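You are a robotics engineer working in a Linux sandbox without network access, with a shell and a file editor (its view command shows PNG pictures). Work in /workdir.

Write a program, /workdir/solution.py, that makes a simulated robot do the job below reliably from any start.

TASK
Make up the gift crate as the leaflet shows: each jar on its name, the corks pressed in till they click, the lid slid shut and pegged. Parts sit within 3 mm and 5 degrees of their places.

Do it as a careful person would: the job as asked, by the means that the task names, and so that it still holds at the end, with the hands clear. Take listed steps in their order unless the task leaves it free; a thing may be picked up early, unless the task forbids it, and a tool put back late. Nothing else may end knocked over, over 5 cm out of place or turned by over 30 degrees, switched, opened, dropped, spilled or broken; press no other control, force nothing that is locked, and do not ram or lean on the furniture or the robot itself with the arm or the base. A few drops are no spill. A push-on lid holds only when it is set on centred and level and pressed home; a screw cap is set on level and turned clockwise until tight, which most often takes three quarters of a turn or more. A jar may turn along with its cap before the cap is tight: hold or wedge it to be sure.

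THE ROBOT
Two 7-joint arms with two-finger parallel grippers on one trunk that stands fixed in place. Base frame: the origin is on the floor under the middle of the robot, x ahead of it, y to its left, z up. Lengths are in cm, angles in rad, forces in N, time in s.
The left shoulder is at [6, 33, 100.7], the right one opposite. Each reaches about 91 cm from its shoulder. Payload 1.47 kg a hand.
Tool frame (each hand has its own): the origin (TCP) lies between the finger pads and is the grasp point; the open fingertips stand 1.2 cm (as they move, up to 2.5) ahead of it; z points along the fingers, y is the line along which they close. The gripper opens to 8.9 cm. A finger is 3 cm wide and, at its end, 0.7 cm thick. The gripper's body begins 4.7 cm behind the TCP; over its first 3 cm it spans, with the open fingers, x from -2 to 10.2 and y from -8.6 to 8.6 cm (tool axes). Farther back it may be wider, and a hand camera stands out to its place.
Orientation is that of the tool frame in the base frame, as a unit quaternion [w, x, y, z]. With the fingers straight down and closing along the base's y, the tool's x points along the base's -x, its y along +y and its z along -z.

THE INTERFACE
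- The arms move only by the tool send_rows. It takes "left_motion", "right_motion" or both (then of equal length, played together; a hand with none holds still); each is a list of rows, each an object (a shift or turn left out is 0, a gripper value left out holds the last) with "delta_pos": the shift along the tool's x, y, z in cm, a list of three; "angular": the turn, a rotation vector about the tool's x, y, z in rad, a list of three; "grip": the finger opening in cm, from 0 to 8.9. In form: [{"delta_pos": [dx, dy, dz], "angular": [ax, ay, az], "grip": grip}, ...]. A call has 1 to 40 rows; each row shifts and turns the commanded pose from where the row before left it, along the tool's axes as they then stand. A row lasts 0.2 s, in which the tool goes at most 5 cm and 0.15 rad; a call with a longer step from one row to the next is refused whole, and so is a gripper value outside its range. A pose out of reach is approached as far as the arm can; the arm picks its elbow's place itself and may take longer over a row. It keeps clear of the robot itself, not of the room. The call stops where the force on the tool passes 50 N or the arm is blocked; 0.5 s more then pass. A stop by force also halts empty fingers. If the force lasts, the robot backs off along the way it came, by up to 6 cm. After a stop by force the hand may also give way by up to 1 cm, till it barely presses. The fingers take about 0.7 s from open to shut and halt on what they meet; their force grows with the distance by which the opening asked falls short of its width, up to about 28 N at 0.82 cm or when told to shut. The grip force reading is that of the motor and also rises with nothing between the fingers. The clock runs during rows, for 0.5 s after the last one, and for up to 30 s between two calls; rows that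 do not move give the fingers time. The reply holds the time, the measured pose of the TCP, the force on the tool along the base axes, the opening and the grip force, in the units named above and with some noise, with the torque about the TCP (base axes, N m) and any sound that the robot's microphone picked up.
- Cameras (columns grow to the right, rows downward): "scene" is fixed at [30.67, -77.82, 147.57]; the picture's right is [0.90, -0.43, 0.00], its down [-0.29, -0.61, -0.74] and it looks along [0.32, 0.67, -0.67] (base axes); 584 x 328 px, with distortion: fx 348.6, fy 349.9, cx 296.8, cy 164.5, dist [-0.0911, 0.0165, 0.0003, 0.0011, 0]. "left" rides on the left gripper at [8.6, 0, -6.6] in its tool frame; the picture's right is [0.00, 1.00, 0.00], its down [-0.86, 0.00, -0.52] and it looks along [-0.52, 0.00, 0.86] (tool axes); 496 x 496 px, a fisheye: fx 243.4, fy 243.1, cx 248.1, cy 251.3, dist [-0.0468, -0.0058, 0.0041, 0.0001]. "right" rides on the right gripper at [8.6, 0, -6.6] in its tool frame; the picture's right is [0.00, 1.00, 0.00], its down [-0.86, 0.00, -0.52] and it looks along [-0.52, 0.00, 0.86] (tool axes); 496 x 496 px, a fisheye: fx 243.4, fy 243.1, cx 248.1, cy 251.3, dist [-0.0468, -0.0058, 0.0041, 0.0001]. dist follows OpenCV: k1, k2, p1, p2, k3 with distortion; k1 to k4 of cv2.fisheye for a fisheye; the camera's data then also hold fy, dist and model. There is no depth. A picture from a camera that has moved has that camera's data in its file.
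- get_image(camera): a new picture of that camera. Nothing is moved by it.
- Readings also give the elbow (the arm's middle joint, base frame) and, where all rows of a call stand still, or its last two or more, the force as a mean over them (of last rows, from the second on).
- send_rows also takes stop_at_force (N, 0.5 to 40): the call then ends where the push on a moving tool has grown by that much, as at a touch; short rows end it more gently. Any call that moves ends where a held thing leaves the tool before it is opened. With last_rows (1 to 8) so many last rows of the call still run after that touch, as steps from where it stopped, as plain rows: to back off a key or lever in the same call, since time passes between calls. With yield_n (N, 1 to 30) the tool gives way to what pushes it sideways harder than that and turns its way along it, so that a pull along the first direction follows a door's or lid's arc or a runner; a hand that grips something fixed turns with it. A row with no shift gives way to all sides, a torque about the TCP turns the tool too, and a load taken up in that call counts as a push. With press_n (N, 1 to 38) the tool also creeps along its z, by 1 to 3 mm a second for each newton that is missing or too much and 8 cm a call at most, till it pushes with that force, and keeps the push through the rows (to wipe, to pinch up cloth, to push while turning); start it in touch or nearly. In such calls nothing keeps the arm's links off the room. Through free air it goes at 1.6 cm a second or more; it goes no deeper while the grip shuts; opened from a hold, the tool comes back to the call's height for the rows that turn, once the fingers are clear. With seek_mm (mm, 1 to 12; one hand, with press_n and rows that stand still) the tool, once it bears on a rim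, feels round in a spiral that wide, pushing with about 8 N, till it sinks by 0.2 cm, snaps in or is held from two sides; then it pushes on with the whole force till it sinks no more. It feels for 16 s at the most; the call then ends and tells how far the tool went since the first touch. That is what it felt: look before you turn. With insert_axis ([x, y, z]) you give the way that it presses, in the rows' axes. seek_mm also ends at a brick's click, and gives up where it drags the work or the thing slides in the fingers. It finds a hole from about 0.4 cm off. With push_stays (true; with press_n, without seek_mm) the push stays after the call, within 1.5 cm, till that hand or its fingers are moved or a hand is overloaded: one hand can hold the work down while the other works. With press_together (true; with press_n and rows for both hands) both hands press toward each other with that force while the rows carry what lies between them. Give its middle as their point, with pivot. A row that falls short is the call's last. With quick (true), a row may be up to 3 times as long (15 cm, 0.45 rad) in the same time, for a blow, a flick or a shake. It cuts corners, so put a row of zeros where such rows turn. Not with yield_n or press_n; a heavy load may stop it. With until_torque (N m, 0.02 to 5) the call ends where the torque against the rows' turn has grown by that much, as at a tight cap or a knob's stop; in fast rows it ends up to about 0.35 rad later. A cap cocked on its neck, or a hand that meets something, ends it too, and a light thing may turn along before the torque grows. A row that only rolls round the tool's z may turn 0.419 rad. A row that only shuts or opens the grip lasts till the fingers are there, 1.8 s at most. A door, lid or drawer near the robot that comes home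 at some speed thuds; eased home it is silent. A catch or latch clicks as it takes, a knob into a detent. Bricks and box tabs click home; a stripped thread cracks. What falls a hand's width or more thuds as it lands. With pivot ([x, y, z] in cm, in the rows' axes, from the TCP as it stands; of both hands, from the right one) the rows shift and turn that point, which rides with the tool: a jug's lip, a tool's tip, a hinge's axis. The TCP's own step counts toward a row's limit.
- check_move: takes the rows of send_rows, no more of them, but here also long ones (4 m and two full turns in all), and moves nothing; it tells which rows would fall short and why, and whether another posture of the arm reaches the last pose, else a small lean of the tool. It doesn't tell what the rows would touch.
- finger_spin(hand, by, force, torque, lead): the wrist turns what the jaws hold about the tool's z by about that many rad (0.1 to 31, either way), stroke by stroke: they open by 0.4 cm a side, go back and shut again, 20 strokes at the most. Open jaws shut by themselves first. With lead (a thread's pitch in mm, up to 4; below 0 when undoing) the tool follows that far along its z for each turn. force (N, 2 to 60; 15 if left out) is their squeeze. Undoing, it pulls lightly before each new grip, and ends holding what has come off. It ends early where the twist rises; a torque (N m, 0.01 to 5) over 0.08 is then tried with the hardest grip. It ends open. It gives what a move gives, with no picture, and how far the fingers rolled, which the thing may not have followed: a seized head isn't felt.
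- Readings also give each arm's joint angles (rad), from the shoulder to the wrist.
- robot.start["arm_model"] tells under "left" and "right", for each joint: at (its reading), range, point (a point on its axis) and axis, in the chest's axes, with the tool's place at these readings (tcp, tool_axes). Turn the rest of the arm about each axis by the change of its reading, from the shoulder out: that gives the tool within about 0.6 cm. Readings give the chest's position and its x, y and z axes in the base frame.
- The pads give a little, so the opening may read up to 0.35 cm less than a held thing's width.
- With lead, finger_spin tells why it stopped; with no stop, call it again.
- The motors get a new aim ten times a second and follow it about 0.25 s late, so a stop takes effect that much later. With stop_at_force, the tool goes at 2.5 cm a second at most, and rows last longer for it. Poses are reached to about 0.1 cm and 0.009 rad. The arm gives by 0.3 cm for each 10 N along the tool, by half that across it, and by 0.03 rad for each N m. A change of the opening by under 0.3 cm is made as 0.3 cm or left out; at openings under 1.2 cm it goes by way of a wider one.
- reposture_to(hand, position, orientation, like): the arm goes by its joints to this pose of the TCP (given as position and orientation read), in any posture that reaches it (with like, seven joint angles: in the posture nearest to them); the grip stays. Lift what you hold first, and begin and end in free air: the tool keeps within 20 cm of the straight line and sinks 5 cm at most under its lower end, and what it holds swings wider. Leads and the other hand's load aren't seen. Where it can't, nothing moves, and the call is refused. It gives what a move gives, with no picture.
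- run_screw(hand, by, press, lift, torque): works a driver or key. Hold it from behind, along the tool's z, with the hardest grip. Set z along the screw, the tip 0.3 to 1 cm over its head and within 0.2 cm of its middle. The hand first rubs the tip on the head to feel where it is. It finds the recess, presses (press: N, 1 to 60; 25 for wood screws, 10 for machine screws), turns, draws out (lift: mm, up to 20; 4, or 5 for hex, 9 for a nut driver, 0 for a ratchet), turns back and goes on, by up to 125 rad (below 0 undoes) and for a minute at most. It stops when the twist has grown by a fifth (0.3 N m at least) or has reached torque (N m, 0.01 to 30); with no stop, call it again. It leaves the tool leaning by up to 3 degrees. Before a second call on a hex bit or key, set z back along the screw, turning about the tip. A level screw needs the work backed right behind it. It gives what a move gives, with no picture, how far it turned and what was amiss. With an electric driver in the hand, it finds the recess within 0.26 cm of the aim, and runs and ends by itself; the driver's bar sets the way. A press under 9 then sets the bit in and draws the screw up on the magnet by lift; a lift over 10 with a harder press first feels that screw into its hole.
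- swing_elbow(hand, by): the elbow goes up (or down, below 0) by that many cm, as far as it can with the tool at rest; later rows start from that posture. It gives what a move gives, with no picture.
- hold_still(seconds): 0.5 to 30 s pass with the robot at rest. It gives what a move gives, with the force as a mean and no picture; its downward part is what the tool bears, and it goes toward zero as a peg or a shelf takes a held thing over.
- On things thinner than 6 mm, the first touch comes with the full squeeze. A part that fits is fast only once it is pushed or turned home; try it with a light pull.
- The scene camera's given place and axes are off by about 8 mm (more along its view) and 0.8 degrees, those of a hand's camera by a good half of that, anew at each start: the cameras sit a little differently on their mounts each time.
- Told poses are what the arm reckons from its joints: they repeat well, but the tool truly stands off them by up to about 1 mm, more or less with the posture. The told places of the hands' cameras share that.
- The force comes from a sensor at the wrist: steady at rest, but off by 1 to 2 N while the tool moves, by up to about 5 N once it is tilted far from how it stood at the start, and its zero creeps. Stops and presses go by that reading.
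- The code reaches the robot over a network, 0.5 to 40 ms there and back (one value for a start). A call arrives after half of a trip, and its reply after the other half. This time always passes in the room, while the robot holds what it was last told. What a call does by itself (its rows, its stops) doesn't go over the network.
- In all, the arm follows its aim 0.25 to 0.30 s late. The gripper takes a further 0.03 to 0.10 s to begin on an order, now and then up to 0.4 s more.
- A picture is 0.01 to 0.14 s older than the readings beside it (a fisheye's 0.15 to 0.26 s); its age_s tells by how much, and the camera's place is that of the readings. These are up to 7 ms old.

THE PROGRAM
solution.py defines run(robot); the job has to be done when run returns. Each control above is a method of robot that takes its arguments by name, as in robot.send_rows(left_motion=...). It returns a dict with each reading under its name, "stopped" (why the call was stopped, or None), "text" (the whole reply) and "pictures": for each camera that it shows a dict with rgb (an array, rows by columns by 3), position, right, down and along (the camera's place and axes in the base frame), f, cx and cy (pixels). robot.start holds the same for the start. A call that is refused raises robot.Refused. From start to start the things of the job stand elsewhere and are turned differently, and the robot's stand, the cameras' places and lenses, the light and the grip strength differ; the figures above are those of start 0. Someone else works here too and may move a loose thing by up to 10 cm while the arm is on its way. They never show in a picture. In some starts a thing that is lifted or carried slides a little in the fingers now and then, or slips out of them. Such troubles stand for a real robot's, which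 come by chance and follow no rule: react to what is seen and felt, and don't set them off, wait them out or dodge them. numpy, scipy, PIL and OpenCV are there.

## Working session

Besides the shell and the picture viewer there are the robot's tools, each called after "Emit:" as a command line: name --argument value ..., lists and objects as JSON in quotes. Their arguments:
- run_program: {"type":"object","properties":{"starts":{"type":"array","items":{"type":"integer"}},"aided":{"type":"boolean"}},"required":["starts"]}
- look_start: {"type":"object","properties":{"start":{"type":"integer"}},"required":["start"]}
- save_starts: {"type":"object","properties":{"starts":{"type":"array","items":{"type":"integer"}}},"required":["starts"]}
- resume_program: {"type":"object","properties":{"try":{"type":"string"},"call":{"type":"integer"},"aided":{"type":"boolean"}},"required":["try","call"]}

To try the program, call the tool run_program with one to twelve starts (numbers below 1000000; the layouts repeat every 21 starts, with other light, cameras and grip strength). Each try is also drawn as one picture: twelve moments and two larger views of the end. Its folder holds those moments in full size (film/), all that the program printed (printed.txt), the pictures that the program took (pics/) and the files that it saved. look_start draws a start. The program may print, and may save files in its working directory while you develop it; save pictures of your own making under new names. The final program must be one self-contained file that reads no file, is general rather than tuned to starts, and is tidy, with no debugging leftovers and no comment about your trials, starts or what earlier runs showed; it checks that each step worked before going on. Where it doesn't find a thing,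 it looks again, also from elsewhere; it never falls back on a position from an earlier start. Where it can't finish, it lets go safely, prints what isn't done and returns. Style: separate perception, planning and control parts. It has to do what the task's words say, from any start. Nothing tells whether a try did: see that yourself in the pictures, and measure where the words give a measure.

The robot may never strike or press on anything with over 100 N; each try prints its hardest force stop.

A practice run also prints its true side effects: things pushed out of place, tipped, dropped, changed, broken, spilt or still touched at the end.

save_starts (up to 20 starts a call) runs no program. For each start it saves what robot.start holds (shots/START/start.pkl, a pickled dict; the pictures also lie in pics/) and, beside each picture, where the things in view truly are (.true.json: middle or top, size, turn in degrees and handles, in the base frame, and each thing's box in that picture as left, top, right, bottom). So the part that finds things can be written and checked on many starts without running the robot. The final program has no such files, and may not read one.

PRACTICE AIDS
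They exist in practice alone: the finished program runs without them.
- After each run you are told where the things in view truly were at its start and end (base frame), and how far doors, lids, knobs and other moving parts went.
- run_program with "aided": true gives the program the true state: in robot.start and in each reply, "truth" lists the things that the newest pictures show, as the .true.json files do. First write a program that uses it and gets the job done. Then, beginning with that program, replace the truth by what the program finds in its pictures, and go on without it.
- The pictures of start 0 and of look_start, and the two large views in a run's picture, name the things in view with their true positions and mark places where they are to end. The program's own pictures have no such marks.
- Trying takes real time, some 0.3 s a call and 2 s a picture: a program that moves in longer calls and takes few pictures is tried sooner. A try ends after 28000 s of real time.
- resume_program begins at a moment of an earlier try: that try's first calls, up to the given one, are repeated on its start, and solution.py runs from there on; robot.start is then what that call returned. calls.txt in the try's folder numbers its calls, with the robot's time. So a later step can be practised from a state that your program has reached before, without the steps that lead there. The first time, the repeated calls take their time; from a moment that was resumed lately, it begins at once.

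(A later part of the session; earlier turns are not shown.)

```bash
cd /workdir; cat src/00_head.py src/10_geometry.py src/20_kit.py
```

```text
"""Makes up the gift crate: dividers, jars, corks, lid and pegs, in the leaflet's order.

The file has these parts: geometry and the robot's build, the kit's shapes, perception,
planning, control, and the job itself. Lengths are in cm, angles in rad, forces in N.
"""
from itertools import product

import cv2
import numpy as np
from scipy import ndimage
from scipy.optimize import least_squares
from scipy.spatial import ConvexHull
from scipy.spatial.transform import Rotation
# ======================================================================================
# Geometry: frames and solids
# ======================================================================================

UP = np.array([0.0, 0.0, 1.0])


def unit(v):
    return v / (np.linalg.norm(v, axis=-1, keepdims=True) + 1e-12)


def wrap(angle, period=2 * np.pi):
    return (angle + period / 2) % period - period / 2


def turn(vector):
    """Rotation matrix of a rotation vector."""
    return Rotation.from_rotvec(vector).as_matrix()


def turn_z(angle):
    c, s = np.cos(angle), np.sin(angle)
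    return np.array([[c, -s, 0.0], [s, c, 0.0], [0.0, 0.0, 1.0]])


def turn_vector(matrix):
    return Rotation.from_matrix(matrix).as_rotvec()


def heading(v):
    return float(np.arctan2(v[1], v[0]))


class Frame:
    """A rigid pose: origin p and axes R. Calling it maps local points outward."""

    def __init__(self, p=(0.0, 0.0, 0.0), R=None):
        self.p = np.array(p, float)
        self.R = np.eye(3) if R is None else np.array(R, float)

    @staticmethod
    def upright(x, y, z, yaw=0.0):
        return Frame((x, y, z), turn_z(yaw))

    def __call__(self, points):
        return np.asarray(points, float) @ self.R.T + self.p

    def __matmul__(self, other):
        return Frame(self(other.p), self.R @ other.R)

    def local(self, points):
        return (np.asarray(points, float) - self.p) @ self.R

    def inverse(self):
        return Frame(-self.p @ self.R, self.R.T)

    def shifted(self, vector):
        return Frame(self.p + vector, self.R)

    def raised(self, height):
        return self.shifted(UP * height)

    def nudged(self, step):
        """The frame after a shift step[:3] and a turn step[3:6] in its own axes."""
        return self @ Frame(step[:3], turn(step[3:6]))

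    @property
    def yaw(self):
        return heading(self.R[:, 0])

    @property
    def tilt(self):
        return float(np.arccos(np.clip(self.R[2, 2], -1.0, 1.0)))


class Solid:
    """A box, or a cylinder along z (round=True), given by its middle and half sizes."""

    def __init__(self, frame, half, round=False):
        self.frame, self.half, self.round = frame, np.array(half, float), round

    @staticmethod
    def box(xs, ys, zs):
        low, high = np.sort([xs, ys, zs]).T
        return Solid(Frame((low + high) / 2), (high - low) / 2)

    @staticmethod
    def cylinder(radius, zs):
        return Solid(Frame((0, 0, np.mean(zs))), (radius, radius, (zs[1] - zs[0]) / 2), True)

    def placed(self, frame):
        return Solid(frame @ self.frame, self.half, self.round)

    def grown(self, by):
        return Solid(self.frame, self.half + by, self.round)

    def hides(self, eye, points):
        """Which points lie behind this solid, seen from the eye."""
        o = self.frame.local(eye)
        d = self.frame.local(points) - o
        d = np.where(np.abs(d) < 1e-9, 1e-9, d)
        half = self.half
        a, b = (-half - o) / d, (half - o) / d
        enter, leave = np.minimum(a, b).max(-1), np.maximum(a, b).min(-1)
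        if self.round:
            dd, od = (d[..., :2] ** 2).sum(-1), d[..., :2] @ o[:2]
            root = np.sqrt(np.maximum(od ** 2 - dd * (o[:2] @ o[:2] - half[0] ** 2), 0))
            enter, leave = np.maximum(enter, (-od - root) / dd), np.minimum(leave, (root - od) / dd)
        return (enter < leave) & (leave > 0) & (enter < 1)

    def corners(self):
        if self.round:
            return self.frame(np.vstack([ring(self.half[0], z, 32) for z in (-self.half[2], self.half[2])]))
        return self.frame(np.array(list(product((-1, 1), repeat=3))) * self.half)


def ring(radius, z, count=48):
    a = np.linspace(0, 2 * np.pi, count, endpoint=False)
    return np.stack([radius * np.cos(a), radius * np.sin(a), np.full(count, float(z))], 1)


def line(a, b, spacing):
    a, b = np.array(a, float), np.array(b, float)
    return np.linspace(a, b, max(2, int(np.ceil(np.linalg.norm(b - a) / spacing)) + 1))


# ======================================================================================
# The robot's build
# ======================================================================================

SIDES = ("left", "right")
SHOULDER = {"left": np.array([6.0, 33.0, 100.7]), "right": np.array([6.0, -33.0, 100.7])}
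WRIST_BEHIND, WRIST_ASIDE = 24.7, 7.6    # the wrist's centre, from the TCP and the tool's axis
MAX_STRETCH = 63.6                       # shoulder to wrist centre, short of a straight elbow
WIDE_OPEN = 8.9
TIP_THICK, TIP_LONG = 0.72, 0.75         # the thin end of a finger
FINGER_THICK, FINGER_LONG = 1.36, 3.95   # the finger up to where its link slants outward
LENS = np.array([8.6, 0.0, -6.6])        # hand camera in the tool frame
LENS_AXIS = unit(np.array([-0.52, 0.0, 0.86]))
FINGERS_DOWN = np.diag([1.0, -1.0, -1.0])


def tool_axes(yaw, lean=0.0, roll=0.0):
    """Fingers down with the camera towards yaw; lean swings the fingertips that way too."""
    return turn(np.multiply.outer(yaw, UP)) @ turn([roll, -lean, 0.0]) @ FINGERS_DOWN


def tool_angles(R):
    """The yaw, lean and roll that tool_axes turns into R."""
    m = R @ FINGERS_DOWN
    yaw = np.arctan2(m[1, 0] - m[0, 1], m[0, 0] + m[1, 1])
    swing = turn_vector(turn_z(-yaw) @ m)
    return np.array([yaw, -swing[1], swing[0]])


def bearing(side, point):
    """Direction from a shoulder to a point."""
    return heading(np.asarray(point)[:2] - SHOULDER[side][:2])


def stretch(side, p, R):
    """How far the wrist's centre has to be from the shoulder; takes stacks of poses too."""
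    axis = R[..., 2]
    wrist = p - WRIST_BEHIND * axis - SHOULDER[side]
    along = (wrist * axis).sum(-1)
    aside = np.linalg.norm(wrist - along[..., None] * axis, axis=-1)
    return np.hypot(along, aside - WRIST_ASIDE)


def tip_ahead(opening):
    """How far the fingertips stand ahead of the TCP; their links swing them forward."""
    return np.sqrt(5.5 ** 2 - (opening / 2 - 0.9) ** 2) - 3.0


def gripper_solids(opening):
    """The gripper in its tool frame, as far as it gets into its camera's way."""
    tip, inner = tip_ahead(opening), opening / 2
    solids = [Solid.box((-2.3, 3.3), (-5.6, 5.6), (-22.0, -4.1))]
    for s in (-1, 1):
        solids += [Solid.box((-1.5, 1.5), (s * inner, s * (inner + TIP_THICK)), (tip - TIP_LONG, tip)),
                   Solid.box((-1.5, 1.5), (s * inner, s * (inner + FINGER_THICK)), (tip - 7.0, tip - TIP_LONG)),
                   Solid(Frame((0, s * (inner + 2.5), tip - 6.0), turn([s * 0.86, 0, 0])), (1.4, 1.0, 2.8))]
    return solids


def gripper_points(opening):
    """Points on the edges of the gripper that could touch something, from the middle of its tips."""
    inner, body = opening / 2, -4.2 - tip_ahead(opening)
    profile = [(0.0, 0.0), (TIP_THICK, 0.0), (FINGER_THICK, -TIP_LONG), (FINGER_THICK, -FINGER_LONG),
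               (FINGER_THICK + 3.2, -FINGER_LONG - 3.2)]
    parts = []
    for s in (-1, 1):
        corners = np.array([[(x, s * (inner + y), z) for y, z in profile] for x in (-1.5, 1.5)])
        parts += [line(corners[0, k], corners[1, k], 0.4) for k in range(4)]
        parts += [line(edge[k], edge[k + 1], 0.45)[1:] for edge in corners for k in (2, 3)]
    for xs, half, z in (((-2.6, 3.4), 5.6, body), ((6.6, 10.5), 2.4, body - 1.4), ((-5.8, -2.6), 2.1, body - 3.0)):
        loop = [(xs[0], -half, z), (xs[1], -half, z), (xs[1], half, z), (xs[0], half, z)]
        parts += [line(loop[k - 1], loop[k], 0.9)[1:] for k in range(4)]
    return np.vstack(parts)
# ======================================================================================
# The kit: shapes and colours of its parts, each in a frame under its middle
# ======================================================================================

TABLE_TOP = 74.0
TABLE_RGB = np.array([86.0, 109.0, 132.0])
# Colour under the light that gives the table TABLE_RGB, and the spread of its tone.
COLOURS = {
    "table": (TABLE_RGB, (0.10, 0.10, 1.2)),
    "wood": ((150, 126, 84), (0.16, 0.25, 1.0)),
    "cork": ((140, 113, 77), (0.12, 0.18, 0.7)),
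    "bar": ((84, 57, 41), (0.13, 0.16, 0.5)),
    "hole": ((30, 24, 18), (0.30, 0.40, 0.5)),
    "pesto": ((71, 116, 50), (0.20, 0.35, 0.9)),
    "olive": ((45, 44, 47), (0.08, 0.09, 0.35)),
    "pepper": ((133, 42, 33), (0.25, 0.25, 0.9)),
    "honey": ((170, 143, 56), (0.12, 0.28, 0.7)),
    "salt": ((176, 182, 184), (0.07, 0.08, 0.33)),
    "chilli": ((160, 96, 40), (0.18, 0.35, 0.8)),
    "juniper": ((60, 48, 86), (0.16, 0.22, 0.8)),
    "saffron": ((168, 150, 44), (0.12, 0.35, 0.8)),
}
BACK_ROW = ("pesto", "olive", "pepper", "honey")
FRONT_ROW = ("salt", "chilli", "juniper", "saffron")

# The crate's x runs towards its low end, where the lid goes in; its y points to the back.
PITCH = 6.4
FLOOR, RIM, SILL = 0.6, 7.4, 6.3
GUIDE_TOP = 4.5
CELLS = {name: np.array([PITCH * (i - 1.5), y, FLOOR])
         for row, y in ((BACK_ROW, PITCH / 2), (FRONT_ROW, -PITCH / 2)) for i, name in enumerate(row)}
HOLES = [np.array([13.6, y, SILL]) for y in (4.0, -4.0)]
DIVIDER_HEIGHT, STAND_LIFT = 3.6, 0.4
LID_PLATE, BAR_X, BAR_TOP = 0.4, 12.8, 2.0
CAPPED_HEIGHT, OPEN_HEIGHT = 5.3, 4.2
CORK_RADIUS, CORK_PLUG, CORK_HEIGHT = 1.78, 0.9, 1.9
PEG_SHANK, PEG_HEIGHT, BLOCK_LIFT = 3.1, 4.5, 0.4


class Outline:
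    """The silhouette of a convex set of points; it may be known to show one colour against another."""

    def __init__(self, points, inside=None, outside="table", lowest=-np.inf, spot=False):
        self.points, self.lowest, self.spot = np.asarray(points, float), lowest, spot
        self.colours = (inside, outside) if inside else None

    def trace(self, eye, spacing):
        """Points on the silhouette seen from the eye, and the way it runs at each."""
        ahead = unit(self.points.mean(0) - eye)
        across = unit(np.cross(ahead, [0.31, 0.57, 0.76]))
        rays = self.points - eye
        flat = rays @ np.stack([across, np.cross(ahead, across)], 1) / np.maximum(rays @ ahead, 1e-3)[:, None]
        loop = self.points[ConvexHull(flat, qhull_options="QJ").vertices]
        points, ways = sample_segments(loop, np.roll(loop, -1, 0), spacing)
        keep = points[:, 2] >= self.lowest
        return points[keep], ways[keep]


class Edges:
    """The border of a flat upward face, given anticlockwise from above, with sides left out."""

    spot = False

    def __init__(self, corners, z, inside, outside="table", sides=None):
        loop = np.c_[corners, np.full(len(corners), z)]
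        sides = list(range(len(loop))) if sides is None else list(sides)
        self.starts, self.ends = loop[sides], np.roll(loop, -1, 0)[sides]
        self.colours = (inside, outside)

    def trace(self, eye, spacing):
        points, ways = sample_segments(self.starts, self.ends, spacing)
        return points, -ways


def sample_segments(starts, ends, spacing):
    lengths = np.linalg.norm(ends - starts, axis=1)
    bounds = np.r_[0, np.cumsum(lengths)]
    count = max(16, int(bounds[-1] / spacing))
    at = (np.arange(count) + 0.5) * bounds[-1] / count
    index = np.searchsorted(bounds, at) - 1
    ways = unit(ends - starts)[index]
    return starts[index] + ways * (at - bounds[index])[:, None], ways


def rectangle(xs, ys):
    return np.array([(xs[0], ys[0]), (xs[1], ys[0]), (xs[1], ys[1]), (xs[0], ys[1])], float)


def lathe(*profile):
    return np.vstack([ring(radius, z) for radius, z in profile])


def prism(corners, zs):
    return np.vstack([np.c_[corners, np.full(len(corners), z)] for z in zs])


class Shape:
    """A kind of part: its colour, plan and height for the search, its contours, its solids."""

    def __init__(self, colour, plan, heights, contours, solids, lift=0.0, min_score=0.5):
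        self.lift, self.min_score = lift, min_score
        self.colour, self.plan, self.heights = colour, np.array(plan, float), heights
        self.contours, self.solids = contours, solids
        self.round = len(plan) > 8
        self.radius = float(np.linalg.norm(self.plan, axis=1).max())
        self.width = self.grip_width = float(np.ptp(self.plan, axis=0).min())
        corners = np.c_[self.plan, np.zeros(len(plan))]
        self.underside = np.vstack([line(corners[k - 1], corners[k], 1.0)[1:] for k in range(len(plan))])


def name_dots():
    return [Outline(ring(1.1, 0) + CELLS[name] + (0, 0.8, 0), name, "wood", spot=True) for name in CELLS]


def crate_shape():
    outer, inner = rectangle((-13.6, 14.4), (-7.2, 7.2)), rectangle((-12.8, 12.0), (-6.4, 6.4))
    contours = [Edges(outer, RIM, "wood", sides=(0, 2, 3)),
                Edges(inner[::-1], RIM, "wood", "hole", sides=(0, 2, 3)),
                Edges(rectangle((12.8, 14.4), (-6.2, 6.2)), SILL, "wood", sides=(1,)),
                Edges(rectangle((12.8, 14.4), (-6.2, 6.2)), SILL, "wood", "hole", sides=(3,))]
    contours += [Outline(ring(0.36, 0) + hole, "hole", "wood", spot=True) for hole in HOLES]
    solids = [Solid.box((-13.6, 14.4), (-7.2, 7.2), (0, FLOOR)),
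              Solid.box((-13.6, -12.8), (-7.2, 7.2), (0, RIM)),
              Solid.box((12.8, 14.4), (-7.2, 7.2), (0, SILL)),
              Solid.box((-13.6, 14.4), (6.4, 7.2), (0, RIM)),
              Solid.box((-13.6, 14.4), (-7.2, -6.4), (0, RIM))]
    for s in (-1, 1):
        solids += [Solid.box((x - 0.6, x + 0.6), (s * 5.6, s * 6.4), (0, GUIDE_TOP)) for x in (-PITCH, 0, PITCH)]
        solids += [Solid.box((s * 12.0, s * 12.8), (-0.6, 0.6), (0, GUIDE_TOP))]
    return Shape("wood", outer, (0, RIM), contours + name_dots(), solids, min_score=0.28)


def divider_shape(length):
    half, top = length / 2, DIVIDER_HEIGHT
    side = [(-half, 0), (half, 0), (half, top - 0.3), (half - 0.3, top), (0.3 - half, top), (-half, top - 0.3)]
    points = [(x, y, z) for x, z in side for y in (-0.15, 0.15)]
    return Shape("wood", rectangle((-half, half), (-0.15, 0.15)), (0, top), [Outline(points, "wood")],
                 [Solid.box((-half, half), (-0.15, 0.15), (0, top))], STAND_LIFT, 0.38)


def jar_shape(name):
    if name in BACK_ROW:
        top, profile = CAPPED_HEIGHT, [(2.1, 0), (2.1, 3.9), (2.0, 5.2), (1.93, 5.3)]
    else:
        top, profile = OPEN_HEIGHT, [(2.1, 0), (2.1, 3.1), (1.97, 4.2)]
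    return Shape(name, ring(2.03, 0, 24)[:, :2], (2.2, top), [Outline(lathe(*profile), lowest=2.2)],
                 [Solid.cylinder(2.1, (0, top))])


def cork_shape():
    head = lathe((CORK_RADIUS, CORK_PLUG), (CORK_RADIUS, CORK_HEIGHT))
    return Shape("cork", ring(CORK_RADIUS, 0, 24)[:, :2], (CORK_PLUG, CORK_HEIGHT), [Outline(head)],
                 [Solid.cylinder(CORK_RADIUS, (CORK_PLUG, CORK_HEIGHT)), Solid.cylinder(1.4, (0, CORK_PLUG))], 0.0, 0.6)


def lid_shape():
    plate = [(-13.6, 6.4), (-13.6, -6.4), (-12.7, -6.75), (12.0, -6.75), (12.0, 6.75), (-12.7, 6.75)]
    bar = rectangle((12.0, 13.6), (-6.25, 6.25))
    contours = [Edges(plate, LID_PLATE, "wood", sides=(0, 2, 4)),
                Edges(plate, LID_PLATE, "wood", "bar", sides=(3,)),
                Edges(bar, BAR_TOP, "bar", sides=(0, 1, 2))]
    contours += [Outline(ring(0.38, BAR_TOP) + (BAR_X, hole[1], 0), "hole", "bar", spot=True) for hole in HOLES]
    solids = [Solid.box((-13.6, 12.0), (-6.75, 6.75), (0, LID_PLATE)),
              Solid.box((12.0, 13.6), (-6.25, 6.25), (0, BAR_TOP))]
    return Shape("wood", rectangle((-13.6, 12.0), (-6.75, 6.75)), (0, LID_PLATE), contours, solids)


def peg_shape():
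    head = lathe((0.8, PEG_SHANK), (0.8, PEG_HEIGHT - 0.12), (0.7, PEG_HEIGHT))
    return Shape("pepper", ring(0.8, 0, 16)[:, :2], (PEG_SHANK, PEG_HEIGHT), [Outline(head)],
                 [Solid.cylinder(0.8, (PEG_SHANK, PEG_HEIGHT)), Solid.cylinder(0.25, (0, PEG_SHANK))], BLOCK_LIFT, 0.42)


def stand_solids(clips_at):
    """The rail and two clips that hold a divider upright, in the divider's frame."""
    clips = [Solid.box((x - 0.9, x + 0.9), (-2.3, 2.3), (-STAND_LIFT, 1.1)) for x in (-clips_at, clips_at)]
    return clips + [Solid.box((-clips_at, clips_at), (-0.5, 0.5), (-STAND_LIFT, 0.0))]


def leaflet_solids():
    """The leaflet leans back from its foot; x runs along the foot and y away from the robot."""
    return [Solid.box((-22.0, 22.0), (0.47 * z - 0.5, 18.0), (z, z + 1.5)) for z in np.arange(0.0, 27.0, 1.5)]


PEG_BLOCK = Solid.box((-4.2, 4.2), (-1.9, 1.9), (-BLOCK_LIFT, 2.0))
CRATE, LID, CORK, PEG = crate_shape(), lid_shape(), cork_shape(), peg_shape()
LID.grip_width, CRATE.grip_width = 1.6, 0.8
LONG_DIVIDER, SHORT_DIVIDER = divider_shape(25.5), divider_shape(12.7)
JARS = {name: jar_shape(name) for name in CELLS}
```

```bash
cd /workdir; cat src/30_perception.py src/35_scene.py
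```

```text
# ======================================================================================
# Perception
# ======================================================================================

LENS_AXES = np.array([[0.0, -0.85617, -0.5167], [1.0, 0.0, 0.0], [0.0, -0.5167, 0.85617]])


def tone_of(rgb):
    """Two hue ratios and the brightness, all logarithmic."""
    log = np.log(np.asarray(rgb, np.float32) + 12.0)
    return np.stack([log[..., 0] - log[..., 1], log[..., 2] - log[..., 1], log.mean(-1)], -1)


class View:
    """A hand camera's picture, balanced on the table's colour, and where it was taken from."""

    def __init__(self, picture, tcp, opening, mount_error):
        axes = np.stack([picture["right"], picture["down"], picture["along"]], 1)
        self.tool = Frame(tcp, Rotation.from_matrix(axes @ LENS_AXES.T).as_matrix())
        self.focal = np.array([picture["f"], picture["fy"]])
        self.centre = np.array([picture["cx"], picture["cy"]])
        self.dist = np.array(picture["dist"], float)
        self.opening = opening
        self.remount(mount_error)
        self.rgb = self.balanced(np.asarray(picture["rgb"], np.float32))
        self.smooth = cv2.GaussianBlur(self.rgb, (0, 0), 0.8)
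        self.tone = tone_of(self.smooth)

    def remount(self, mount_error):
        self.mount_error = np.array(mount_error)
        self.eye = self.tool @ Frame(LENS, LENS_AXES).nudged(mount_error)

    @staticmethod
    def balanced(rgb):
        red, green, blue = np.moveaxis(rgb, -1, 0)
        table = (blue > 1.2 * red) & (blue > 1.05 * green) & (green > 1.05 * red) & (blue > 55)
        if table.sum() < 1500:
            return rgb
        return rgb * (TABLE_RGB / np.median(rgb[table], 0)).astype(np.float32)

    def spread(self, angle):
        a2, k = angle * angle, self.dist
        return 1 + a2 * (k[0] + a2 * (k[1] + a2 * (k[2] + a2 * k[3])))

    def project(self, points):
        q = self.eye.local(points)
        radius = np.hypot(q[..., 0], q[..., 1]) + 1e-9
        angle = np.minimum(np.arctan2(radius, q[..., 2]), 1.6)
        return q[..., :2] * (angle * self.spread(angle) / radius)[..., None] * self.focal + self.centre

    def sees(self, points, blockers=(), margin=0.1):
        """Which points are inside the picture and clear of the gripper and of the blockers."""
        middle = (np.array(self.rgb.shape[1::-1]) - 1) / 2
        seen = np.linalg.norm(self.project(points) - middle, axis=-1) < middle[0] - 10
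        seen &= self.eye.local(points)[..., 2] > 0
        gripper = [solid.placed(self.tool).grown(margin) for solid in gripper_solids(self.opening)]
        for solid in gripper + self.between(blockers, points):
            seen[seen] = ~solid.hides(self.eye.p, points[seen])
        return seen

    def between(self, solids, points):
        """Those of the solids that may stand between the camera and the points."""
        rays = unit(points.reshape(-1, 3) - self.eye.p)
        ahead = unit(rays.mean(0))
        width = np.arccos(np.clip((rays @ ahead).min(), -1, 1))
        kept = []
        for solid in solids:
            way = solid.frame.p - self.eye.p
            size = np.arcsin(min(1.0, np.linalg.norm(solid.half) / np.linalg.norm(way)))
            if np.arccos(np.clip(unit(way) @ ahead, -1, 1)) < width + size or size > 1.5:
                kept.append(solid)
        return kept

    def likeness(self, colour):
        """How like a colour each pixel is, from 0 to 1."""
        rgb, spread = COLOURS[colour]
        off = (self.tone - tone_of(rgb)) / np.array(spread, np.float32)
        return np.exp(-0.25 * (off ** 2).sum(-1) ** 1.5)

    def lookup(self, image, pixels):
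        flat = pixels.reshape(-1, pixels.shape[-2] if pixels.ndim > 2 else 1, 2).astype(np.float32)
        return cv2.remap(image, flat, None, cv2.INTER_LINEAR).reshape(pixels.shape[:-1] + image.shape[2:])

    def sample(self, image, points):
        return self.lookup(image, self.project(points))


def search(view, shape, base, centre, reach, yaws=(0.0,), count=1, blockers=()):
    """The likeliest upright places of a shape standing at height base, as (score, frame)."""
    low, high = base + np.array(shape.heights)
    cell = 0.1 if np.ptp(shape.plan, axis=0).min() < 5 else 0.2
    half = reach + shape.radius + 5.0
    axis = np.arange(-half, half, cell)
    ground = np.stack(np.broadcast_arrays(centre[0] + axis[:, None], centre[1] + axis, high), -1)
    coarse = ground[::3, ::3]
    seen = np.kron(view.sees(coarse, blockers, 0.3), np.ones((3, 3)))[:len(axis), :len(axis)].astype(np.float32)
    own = view.sample(view.likeness(shape.colour), ground)
    contrast = ndimage.gaussian_filter(own - view.sample(view.likeness("table"), ground), 0.8)

    stride = 2 if shape.radius < 13 else 3
    near = np.hypot(axis[:, None], axis) <= reach
    if shape is not CRATE:
        near &= ndimage.maximum_filter(own * seen, 3 if cell < 0.2 else 15) > 0.4
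    seeds = ground[::stride, ::stride, :2][near[::stride, ::stride]].astype(np.float32)
    if not len(seeds):
        return []

    rim, normals = plan_samples(shape.plan)
    inset = min(0.45, np.ptp(shape.plan, axis=0).min() / 2)
    eye, shrink = view.eye.p[:2], (view.eye.p[2] - high) / (view.eye.p[2] - low)
    scores = []
    for yaw in yaws:
        r = turn_z(yaw)[:2, :2]
        top, outward = seeds[:, None] + rim @ r.T, normals @ r.T
        slide = (eye - top) * (1 - shrink)
        edge = top + slide * ((slide * outward).sum(-1, keepdims=True) > 0)
        inner, outer = (tuple(np.moveaxis(np.clip((edge + outward * step - ground[0, 0, :2]) / cell + 0.5,
                                                  0, len(axis) - 1).astype(int), -1, 0)) for step in (-inset, 0.4))
        weight = seen[inner] * seen[outer]
        scores.append((weight * (contrast[inner] - contrast[outer])).sum(1) / (1.4 * weight.sum(1) + 0.6 * len(rim)))
    best, which = np.max(scores, 0), np.argmax(scores, 0)
    found = []
    while len(found) < count and best.max() > 0:
        k = best.argmax()
        frame = Frame.upright(*seeds[k], base, yaws[which[k]])
        found.append((float(best[k]), frame))
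        offsets = np.abs((seeds - seeds[k]) @ frame.R[:2, :2])
        best = np.where((offsets < np.ptp(shape.plan, axis=0) * 0.7 + (0, 1.2 * (not shape.round))).all(1), 0, best)
    return found


def plan_samples(plan):
    """Points along a plan's border with their outward normals; short sides get several too."""
    points, normals = [], []
    for a, b in zip(plan, np.roll(plan, -1, 0)):
        count = 1 if len(plan) > 8 else max(4, int(np.linalg.norm(b - a) / 1.8))
        points += [a + (b - a) * (k + 0.5) / count for k in range(count)]
        normals += [unit(b - a)[::-1] * (1, -1)] * count
    return np.array(points), np.array(normals)


class Matches:
    """Contour points of a shape in one view, each with the edge found across it."""

    def __init__(self, view, shape, frame, reach, blockers=(), contours=None):
        self.view = view
        eye = frame.local(view.eye.p)
        hiders = list(blockers) + [solid.placed(frame).grown(-0.14) for solid in shape.solids]
        parts = [(np.zeros((0, 3)), np.zeros((0, 2)), np.zeros((0, 2)), np.zeros(0))]
        for contour in contours or shape.contours:
            points, ways = contour.trace(eye, min(0.45, shape.radius / 8))
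            world = frame(points)
            seen = view.sees(world + 0.05 * unit(view.eye.p - world), hiders)
            if seen.sum() < (0.8 * len(points) if contour.spot else 1):
                continue
            pixels = view.project(world[seen])
            along = unit(view.project(frame(points[seen] + 0.02 * ways[seen])) - pixels)
            normals = along[:, ::-1] * (1, -1)
            offsets, strength = find_edges(view, pixels, normals, contour.colours, reach)
            if contour.spot and reach < 4:
                offsets -= np.median(offsets)
            parts.append((points[seen], pixels + normals * offsets[:, None], normals, strength))
        self.points, self.targets, self.normals, strength = (np.concatenate(column) for column in zip(*parts))
        self.weights = np.clip(strength / 6.0, 0.0, 1.0)

    def misses(self, frame):
        """Distance in pixels of each contour point from its edge."""
        return ((self.view.project(frame(self.points)) - self.targets) * self.normals).sum(1)

    def agreeing(self, frame):
        return (np.abs(self.misses(frame)) < 1.3) & (self.weights > 0.4)


def find_edges(view, pixels, normals, colours, reach):
    """Where along each normal the picture changes most from the inner to the outer colour, and how sharply.

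    Without colours any sharp change counts, as shadows and glare turn the contrast either way.
    """
    steps = np.arange(-reach - 3, reach + 3.1, 0.5)
    across = pixels[:, None] + normals[:, None] * steps[:, None]
    profile = sum(view.lookup(view.rgb, across + normals[:, None, ::-1] * (k, -k)) for k in (-1.2, 0, 1.2)) / 3
    slope = -2 * ndimage.gaussian_filter1d(profile, 1.8, axis=1, order=1)
    if colours is None:
        drop = np.linalg.norm(slope, axis=-1) * 70 / (profile.mean((1, 2))[:, None] + 40) - 2.0
    else:
        inside, outside = (np.array(COLOURS[name][0], float) for name in colours)
        change = unit(inside - outside)
        if colours[1] == "table":
            change = unit(change - 0.75 * (change @ unit(outside)) * unit(outside))
        drop = slope @ change
    favoured = np.minimum(drop, 0.3 * drop + 8) * np.exp(-0.5 * (steps / (1.2 * reach)) ** 2)
    k, rows = favoured[:, 6:-6].argmax(1) + 6, np.arange(len(pixels))
    k += np.argmax([drop[rows, k + j] for j in range(-2, 3)], 0) - 2
    a, b, c = (drop[rows, k + j] for j in (-1, 0, 1))
    peak = (b >= a) & (b >= c)
    return steps[k] + 0.25 * np.where(peak, (a - c) / np.minimum(a - 2 * b + c, -1e-6), 0), b * peak


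def snap(view, shape, frame, reach, blockers=(), axes=np.eye(3)[:2]):
    """The shift of a round thing along two axes that lays its outline on the sharpest edges."""
    points, ways = shape.contours[0].trace(frame.local(view.eye.p), shape.radius / 8)
    seen = view.sees(frame(points), blockers)
    if seen.sum() < 8:
        return frame
    points, ways = frame(points[seen]), ways[seen] @ frame.R.T
    normals = unit(view.project(points + 0.02 * ways) - view.project(points))[:, ::-1] * (1, -1)
    grid = np.array(list(product(np.arange(-reach, reach + 0.01, 0.07), repeat=2)))
    pixels = view.project(points + (grid @ axes)[:, None])
    inner, outer = (view.lookup(view.smooth, pixels + side * normals) for side in (-1.0, 1.0))
    sharpness = np.linalg.norm(inner - outer, axis=-1) / ((inner + outer).mean(-1) + 80)
    score = np.minimum(sharpness, 0.1 + 0.1 * sharpness).mean(1) * (1 - 0.1 * (grid ** 2).sum(1) / reach ** 2)
    return frame.shifted(grid[score.argmax()] @ axes)


class Fit:
    """A shape's pose fitted to the edges in views, moving only along the given freedoms.

    A freedom is (axis, spread): axes 0-2 shift and 3-5 turn it, about and along `about`.
    """

    def __init__(self, views, shape, frame, freedoms, blockers=(), reaches=(9, 5, 3, 2), about=None):
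        about = about or Frame(frame.p)
        axes, spreads = (np.array(column) for column in zip(*freedoms))
        rest = about.inverse() @ frame

        def posed(x):
            step = np.zeros(6)
            step[axes] = x
            return about.nudged(step) @ rest

        def residuals(x):
            pose = posed(x)
            return np.concatenate([m.misses(pose) * m.weights for m in matches] + [x / spreads])

        x = np.zeros(len(axes))
        for reach in reaches:
            matches = [Matches(view, shape, posed(x), reach, blockers) for view in views]
            result = least_squares(residuals, x, loss="cauchy", f_scale=max(0.6, reach / 4), x_scale=spreads / 10,
                                   max_nfev=15)
            x = result.x
        self.frame = posed(x)
        agreeing = np.concatenate([m.agreeing(self.frame) for m in matches])
        self.count = int(agreeing.sum())
        self.share = self.count / max(len(agreeing), 1)
        rows = result.jac[np.r_[agreeing, np.ones(len(axes), bool)]]
        self.doubt = np.sqrt(np.diag(np.linalg.pinv(rows.T @ rows)))


def sliding(shape):
    """The freedoms of a shape that stands on something level."""
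    return [(0, 2.0), (1, 2.0)] + ([] if shape.round else [(5, 0.3)])


def fit_standing(view, shape, frame, reach, blockers=()):
    """Fits a thing that stands on something level, within about `reach` of the frame."""
    if shape.round:
        return Fit([view], shape, snap(view, shape, frame, reach, blockers), sliding(shape), blockers, (2, 2))
    return Fit([view], shape, frame, sliding(shape), blockers)


def fit_floating(view, frame):
    """Fits the crate with the freedoms that take up a camera's unknown mount error."""
    fits = [Fit([view], CRATE, frame.raised(dz), sliding(CRATE) + [(2, 1.5), (3, 0.03), (4, 0.03)], (), (20, 12, 6, 3, 2))
            for dz in (0.0, -0.8, 0.8)]
    return max(fits, key=lambda fit: fit.count)


def calibrate(views, frames, table=None):
    """The camera's mount error and the crate's frame, from the name dots seen from several sides.

    Also gives the share of the dots' edges that agree, which is low if the crate moved meanwhile.
    The table's height, where it has been felt, steadies the result.
    """
    dots = name_dots()
    x = np.r_[views[0].mount_error, frames[0].p, frames[0].yaw]

    def residuals(x):
        for view in views:
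            view.remount(x[:6])
        crate = Frame.upright(*x[6:])
        felt = np.full(25, 0.0 if table is None else (x[8] - table) / 0.05)
        return np.concatenate([m.misses(crate) * m.weights for m in matches] + [x[:3] / 0.7, x[3:6] / 0.008, felt])

    for reach in (3, 2, 2):
        matches = [Matches(view, CRATE, frame, reach, contours=dots) for view, frame in zip(views, frames)]
        x = least_squares(residuals, x, loss="soft_l1", f_scale=0.5, x_scale="jac").x
        residuals(x)
        frames = [Frame.upright(*x[6:])] * len(views)
    share = min((m.agreeing(frames[0]).sum() / max(len(m.points), 48) for m in matches))
    return x[:6], frames[0], share


def find_leaflet(view, table):
    """The frame of the leaflet's foot: the near border of the large white patch behind the kit."""
    xs, ys = np.arange(70, 115, 0.25), np.arange(-55, 55, 0.25)
    ground = np.stack(np.broadcast_arrays(xs[:, None], ys, table), -1)
    tone = view.sample(view.tone, ground) - tone_of(COLOURS["salt"][0])
    white = (np.abs(tone[..., :2]).max(-1) < 0.12) & (tone[..., 2] > -0.3)
    patches, count = ndimage.label(ndimage.binary_closing(white, iterations=2))
    if not count:
        return None
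    points = ground[patches == 1 + np.bincount(patches.ravel())[1:].argmax()][:, None, :2].astype(np.float32)
    corners = cv2.approxPolyDP(cv2.convexHull(points), 0.7, True)[:, 0]
    sides = np.roll(corners, -1, 0) - corners
    k = sides[:, 1].argmin()
    if not 34 < np.linalg.norm(sides[k]) < 50:
        return None
    return Frame.upright(*(corners[k] + sides[k] / 2), table, heading(sides[k]))


def is_hollow_yellow(view, frame):
    """Tells the open saffron jar from the capped honey jar, by the shading and hue of its top."""
    top = np.vstack([ring(radius, OPEN_HEIGHT + 0.5, 24) for radius in (0.4, 0.8, 1.2)])
    tone = view.sample(view.tone, frame(top))
    shading = np.subtract(*np.percentile(tone[:, 2], (85, 15)))
    return (min(shading, 0.3) - 0.13) / 0.07 > (np.median(tone[:, 0]) - 0.14) / 0.025


def is_bare_table(view, point, radius, blockers):
    disc = np.vstack([ring(r, 0.0, 32) for r in np.linspace(0.3, radius, 8)]) + point
    seen = view.sees(disc, blockers)
    return seen.mean() > 0.7 and (view.sample(view.likeness("table"), disc[seen]) > 0.3).mean() > 0.97


class Thing:
    """A part of the kit and where it was last seen; once packed, it rides with the crate."""

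    def __init__(self, name, shape, frame):
        self.name, self.shape = name, shape
        self.carrier, self.local = None, frame

    @property
    def packed(self):
        return self.carrier is not None

    @property
    def frame(self):
        return self.carrier.frame @ self.local if self.packed else self.local

    def set(self, frame, carrier=None):
        self.carrier = carrier
        self.local = carrier.frame.inverse() @ frame if carrier else frame

    def solids(self):
        return [solid.placed(self.frame) for solid in self.shape.solids]


class Scene:
    """What is known of the table: its height, the kit's parts and what else stands on it."""

    def __init__(self):
        self.table = TABLE_TOP
        self.things, self.fixtures = [], []
        self.crate = self.held = None

    def add(self, name, shape, frame):
        self.things.append(Thing(name, shape, frame))
        return self.things[-1]

    def of(self, *shapes):
        return [thing for thing in self.things if thing.shape in shapes]

    def solids(self, without=None):
        standing = [thing for thing in self.things if thing not in (without, self.held)]
        return self.fixtures + [solid for thing in standing for solid in thing.solids()]

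    def crowds(self, shape, frame, without=None):
        """Whether a shape at this frame would share its place with a thing known to be there."""
        plan = footprint(shape, frame)
        return any(cv2.intersectConvexConvex(plan, footprint(thing.shape, thing.frame))[0]
                   > 0.25 * min(cv2.contourArea(plan), cv2.contourArea(footprint(thing.shape, thing.frame)))
                   for thing in self.things if thing not in (without, self.held))

    def spot(self, view, shape, centre, reach, yaws, count=1, without=None):
        """Where things of a shape that aren't known yet stand in a view, the surest first."""
        blockers = [solid for thing in self.things if thing not in (without, self.held) for solid in thing.solids()]
        found = []
        for score, frame in search(view, shape, self.table + shape.lift, centre, reach, yaws, count + 2, blockers):
            if len(found) == count or score < shape.min_score or self.crowds(shape, frame, without):
                continue
            if shape.colour in ("honey", "saffron") and is_hollow_yellow(view, frame) != (shape.colour == "saffron"):
                continue
            fit = fit_standing(view, shape, frame, 0.6, blockers)
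            if fit.share > 0.6 and fit.doubt[:2].max() < 0.2:
                found.append(fit.frame)
        return found

    def track(self, view, thing, reach=0.6):
        """Fits a thing anew near where it was; tells whether the view shows it there."""
        blockers = self.solids(thing) + (self.held.solids() if self.held else [])
        fit = fit_standing(view, thing.shape, thing.frame, reach, blockers)
        if fit.share < 0.62 or fit.count < 15 or fit.doubt[:2].max() > (0.05 if thing is self.crate else 0.2):
            return False
        thing.set(fit.frame, thing.carrier)
        return True


def footprint(shape, frame):
    plan = shape.plan + np.sign(shape.plan) * (0.0, 0.8 * (shape.width < 1))
    return frame(np.c_[plan, np.zeros(len(plan))])[:, :2].astype(np.float32)
```

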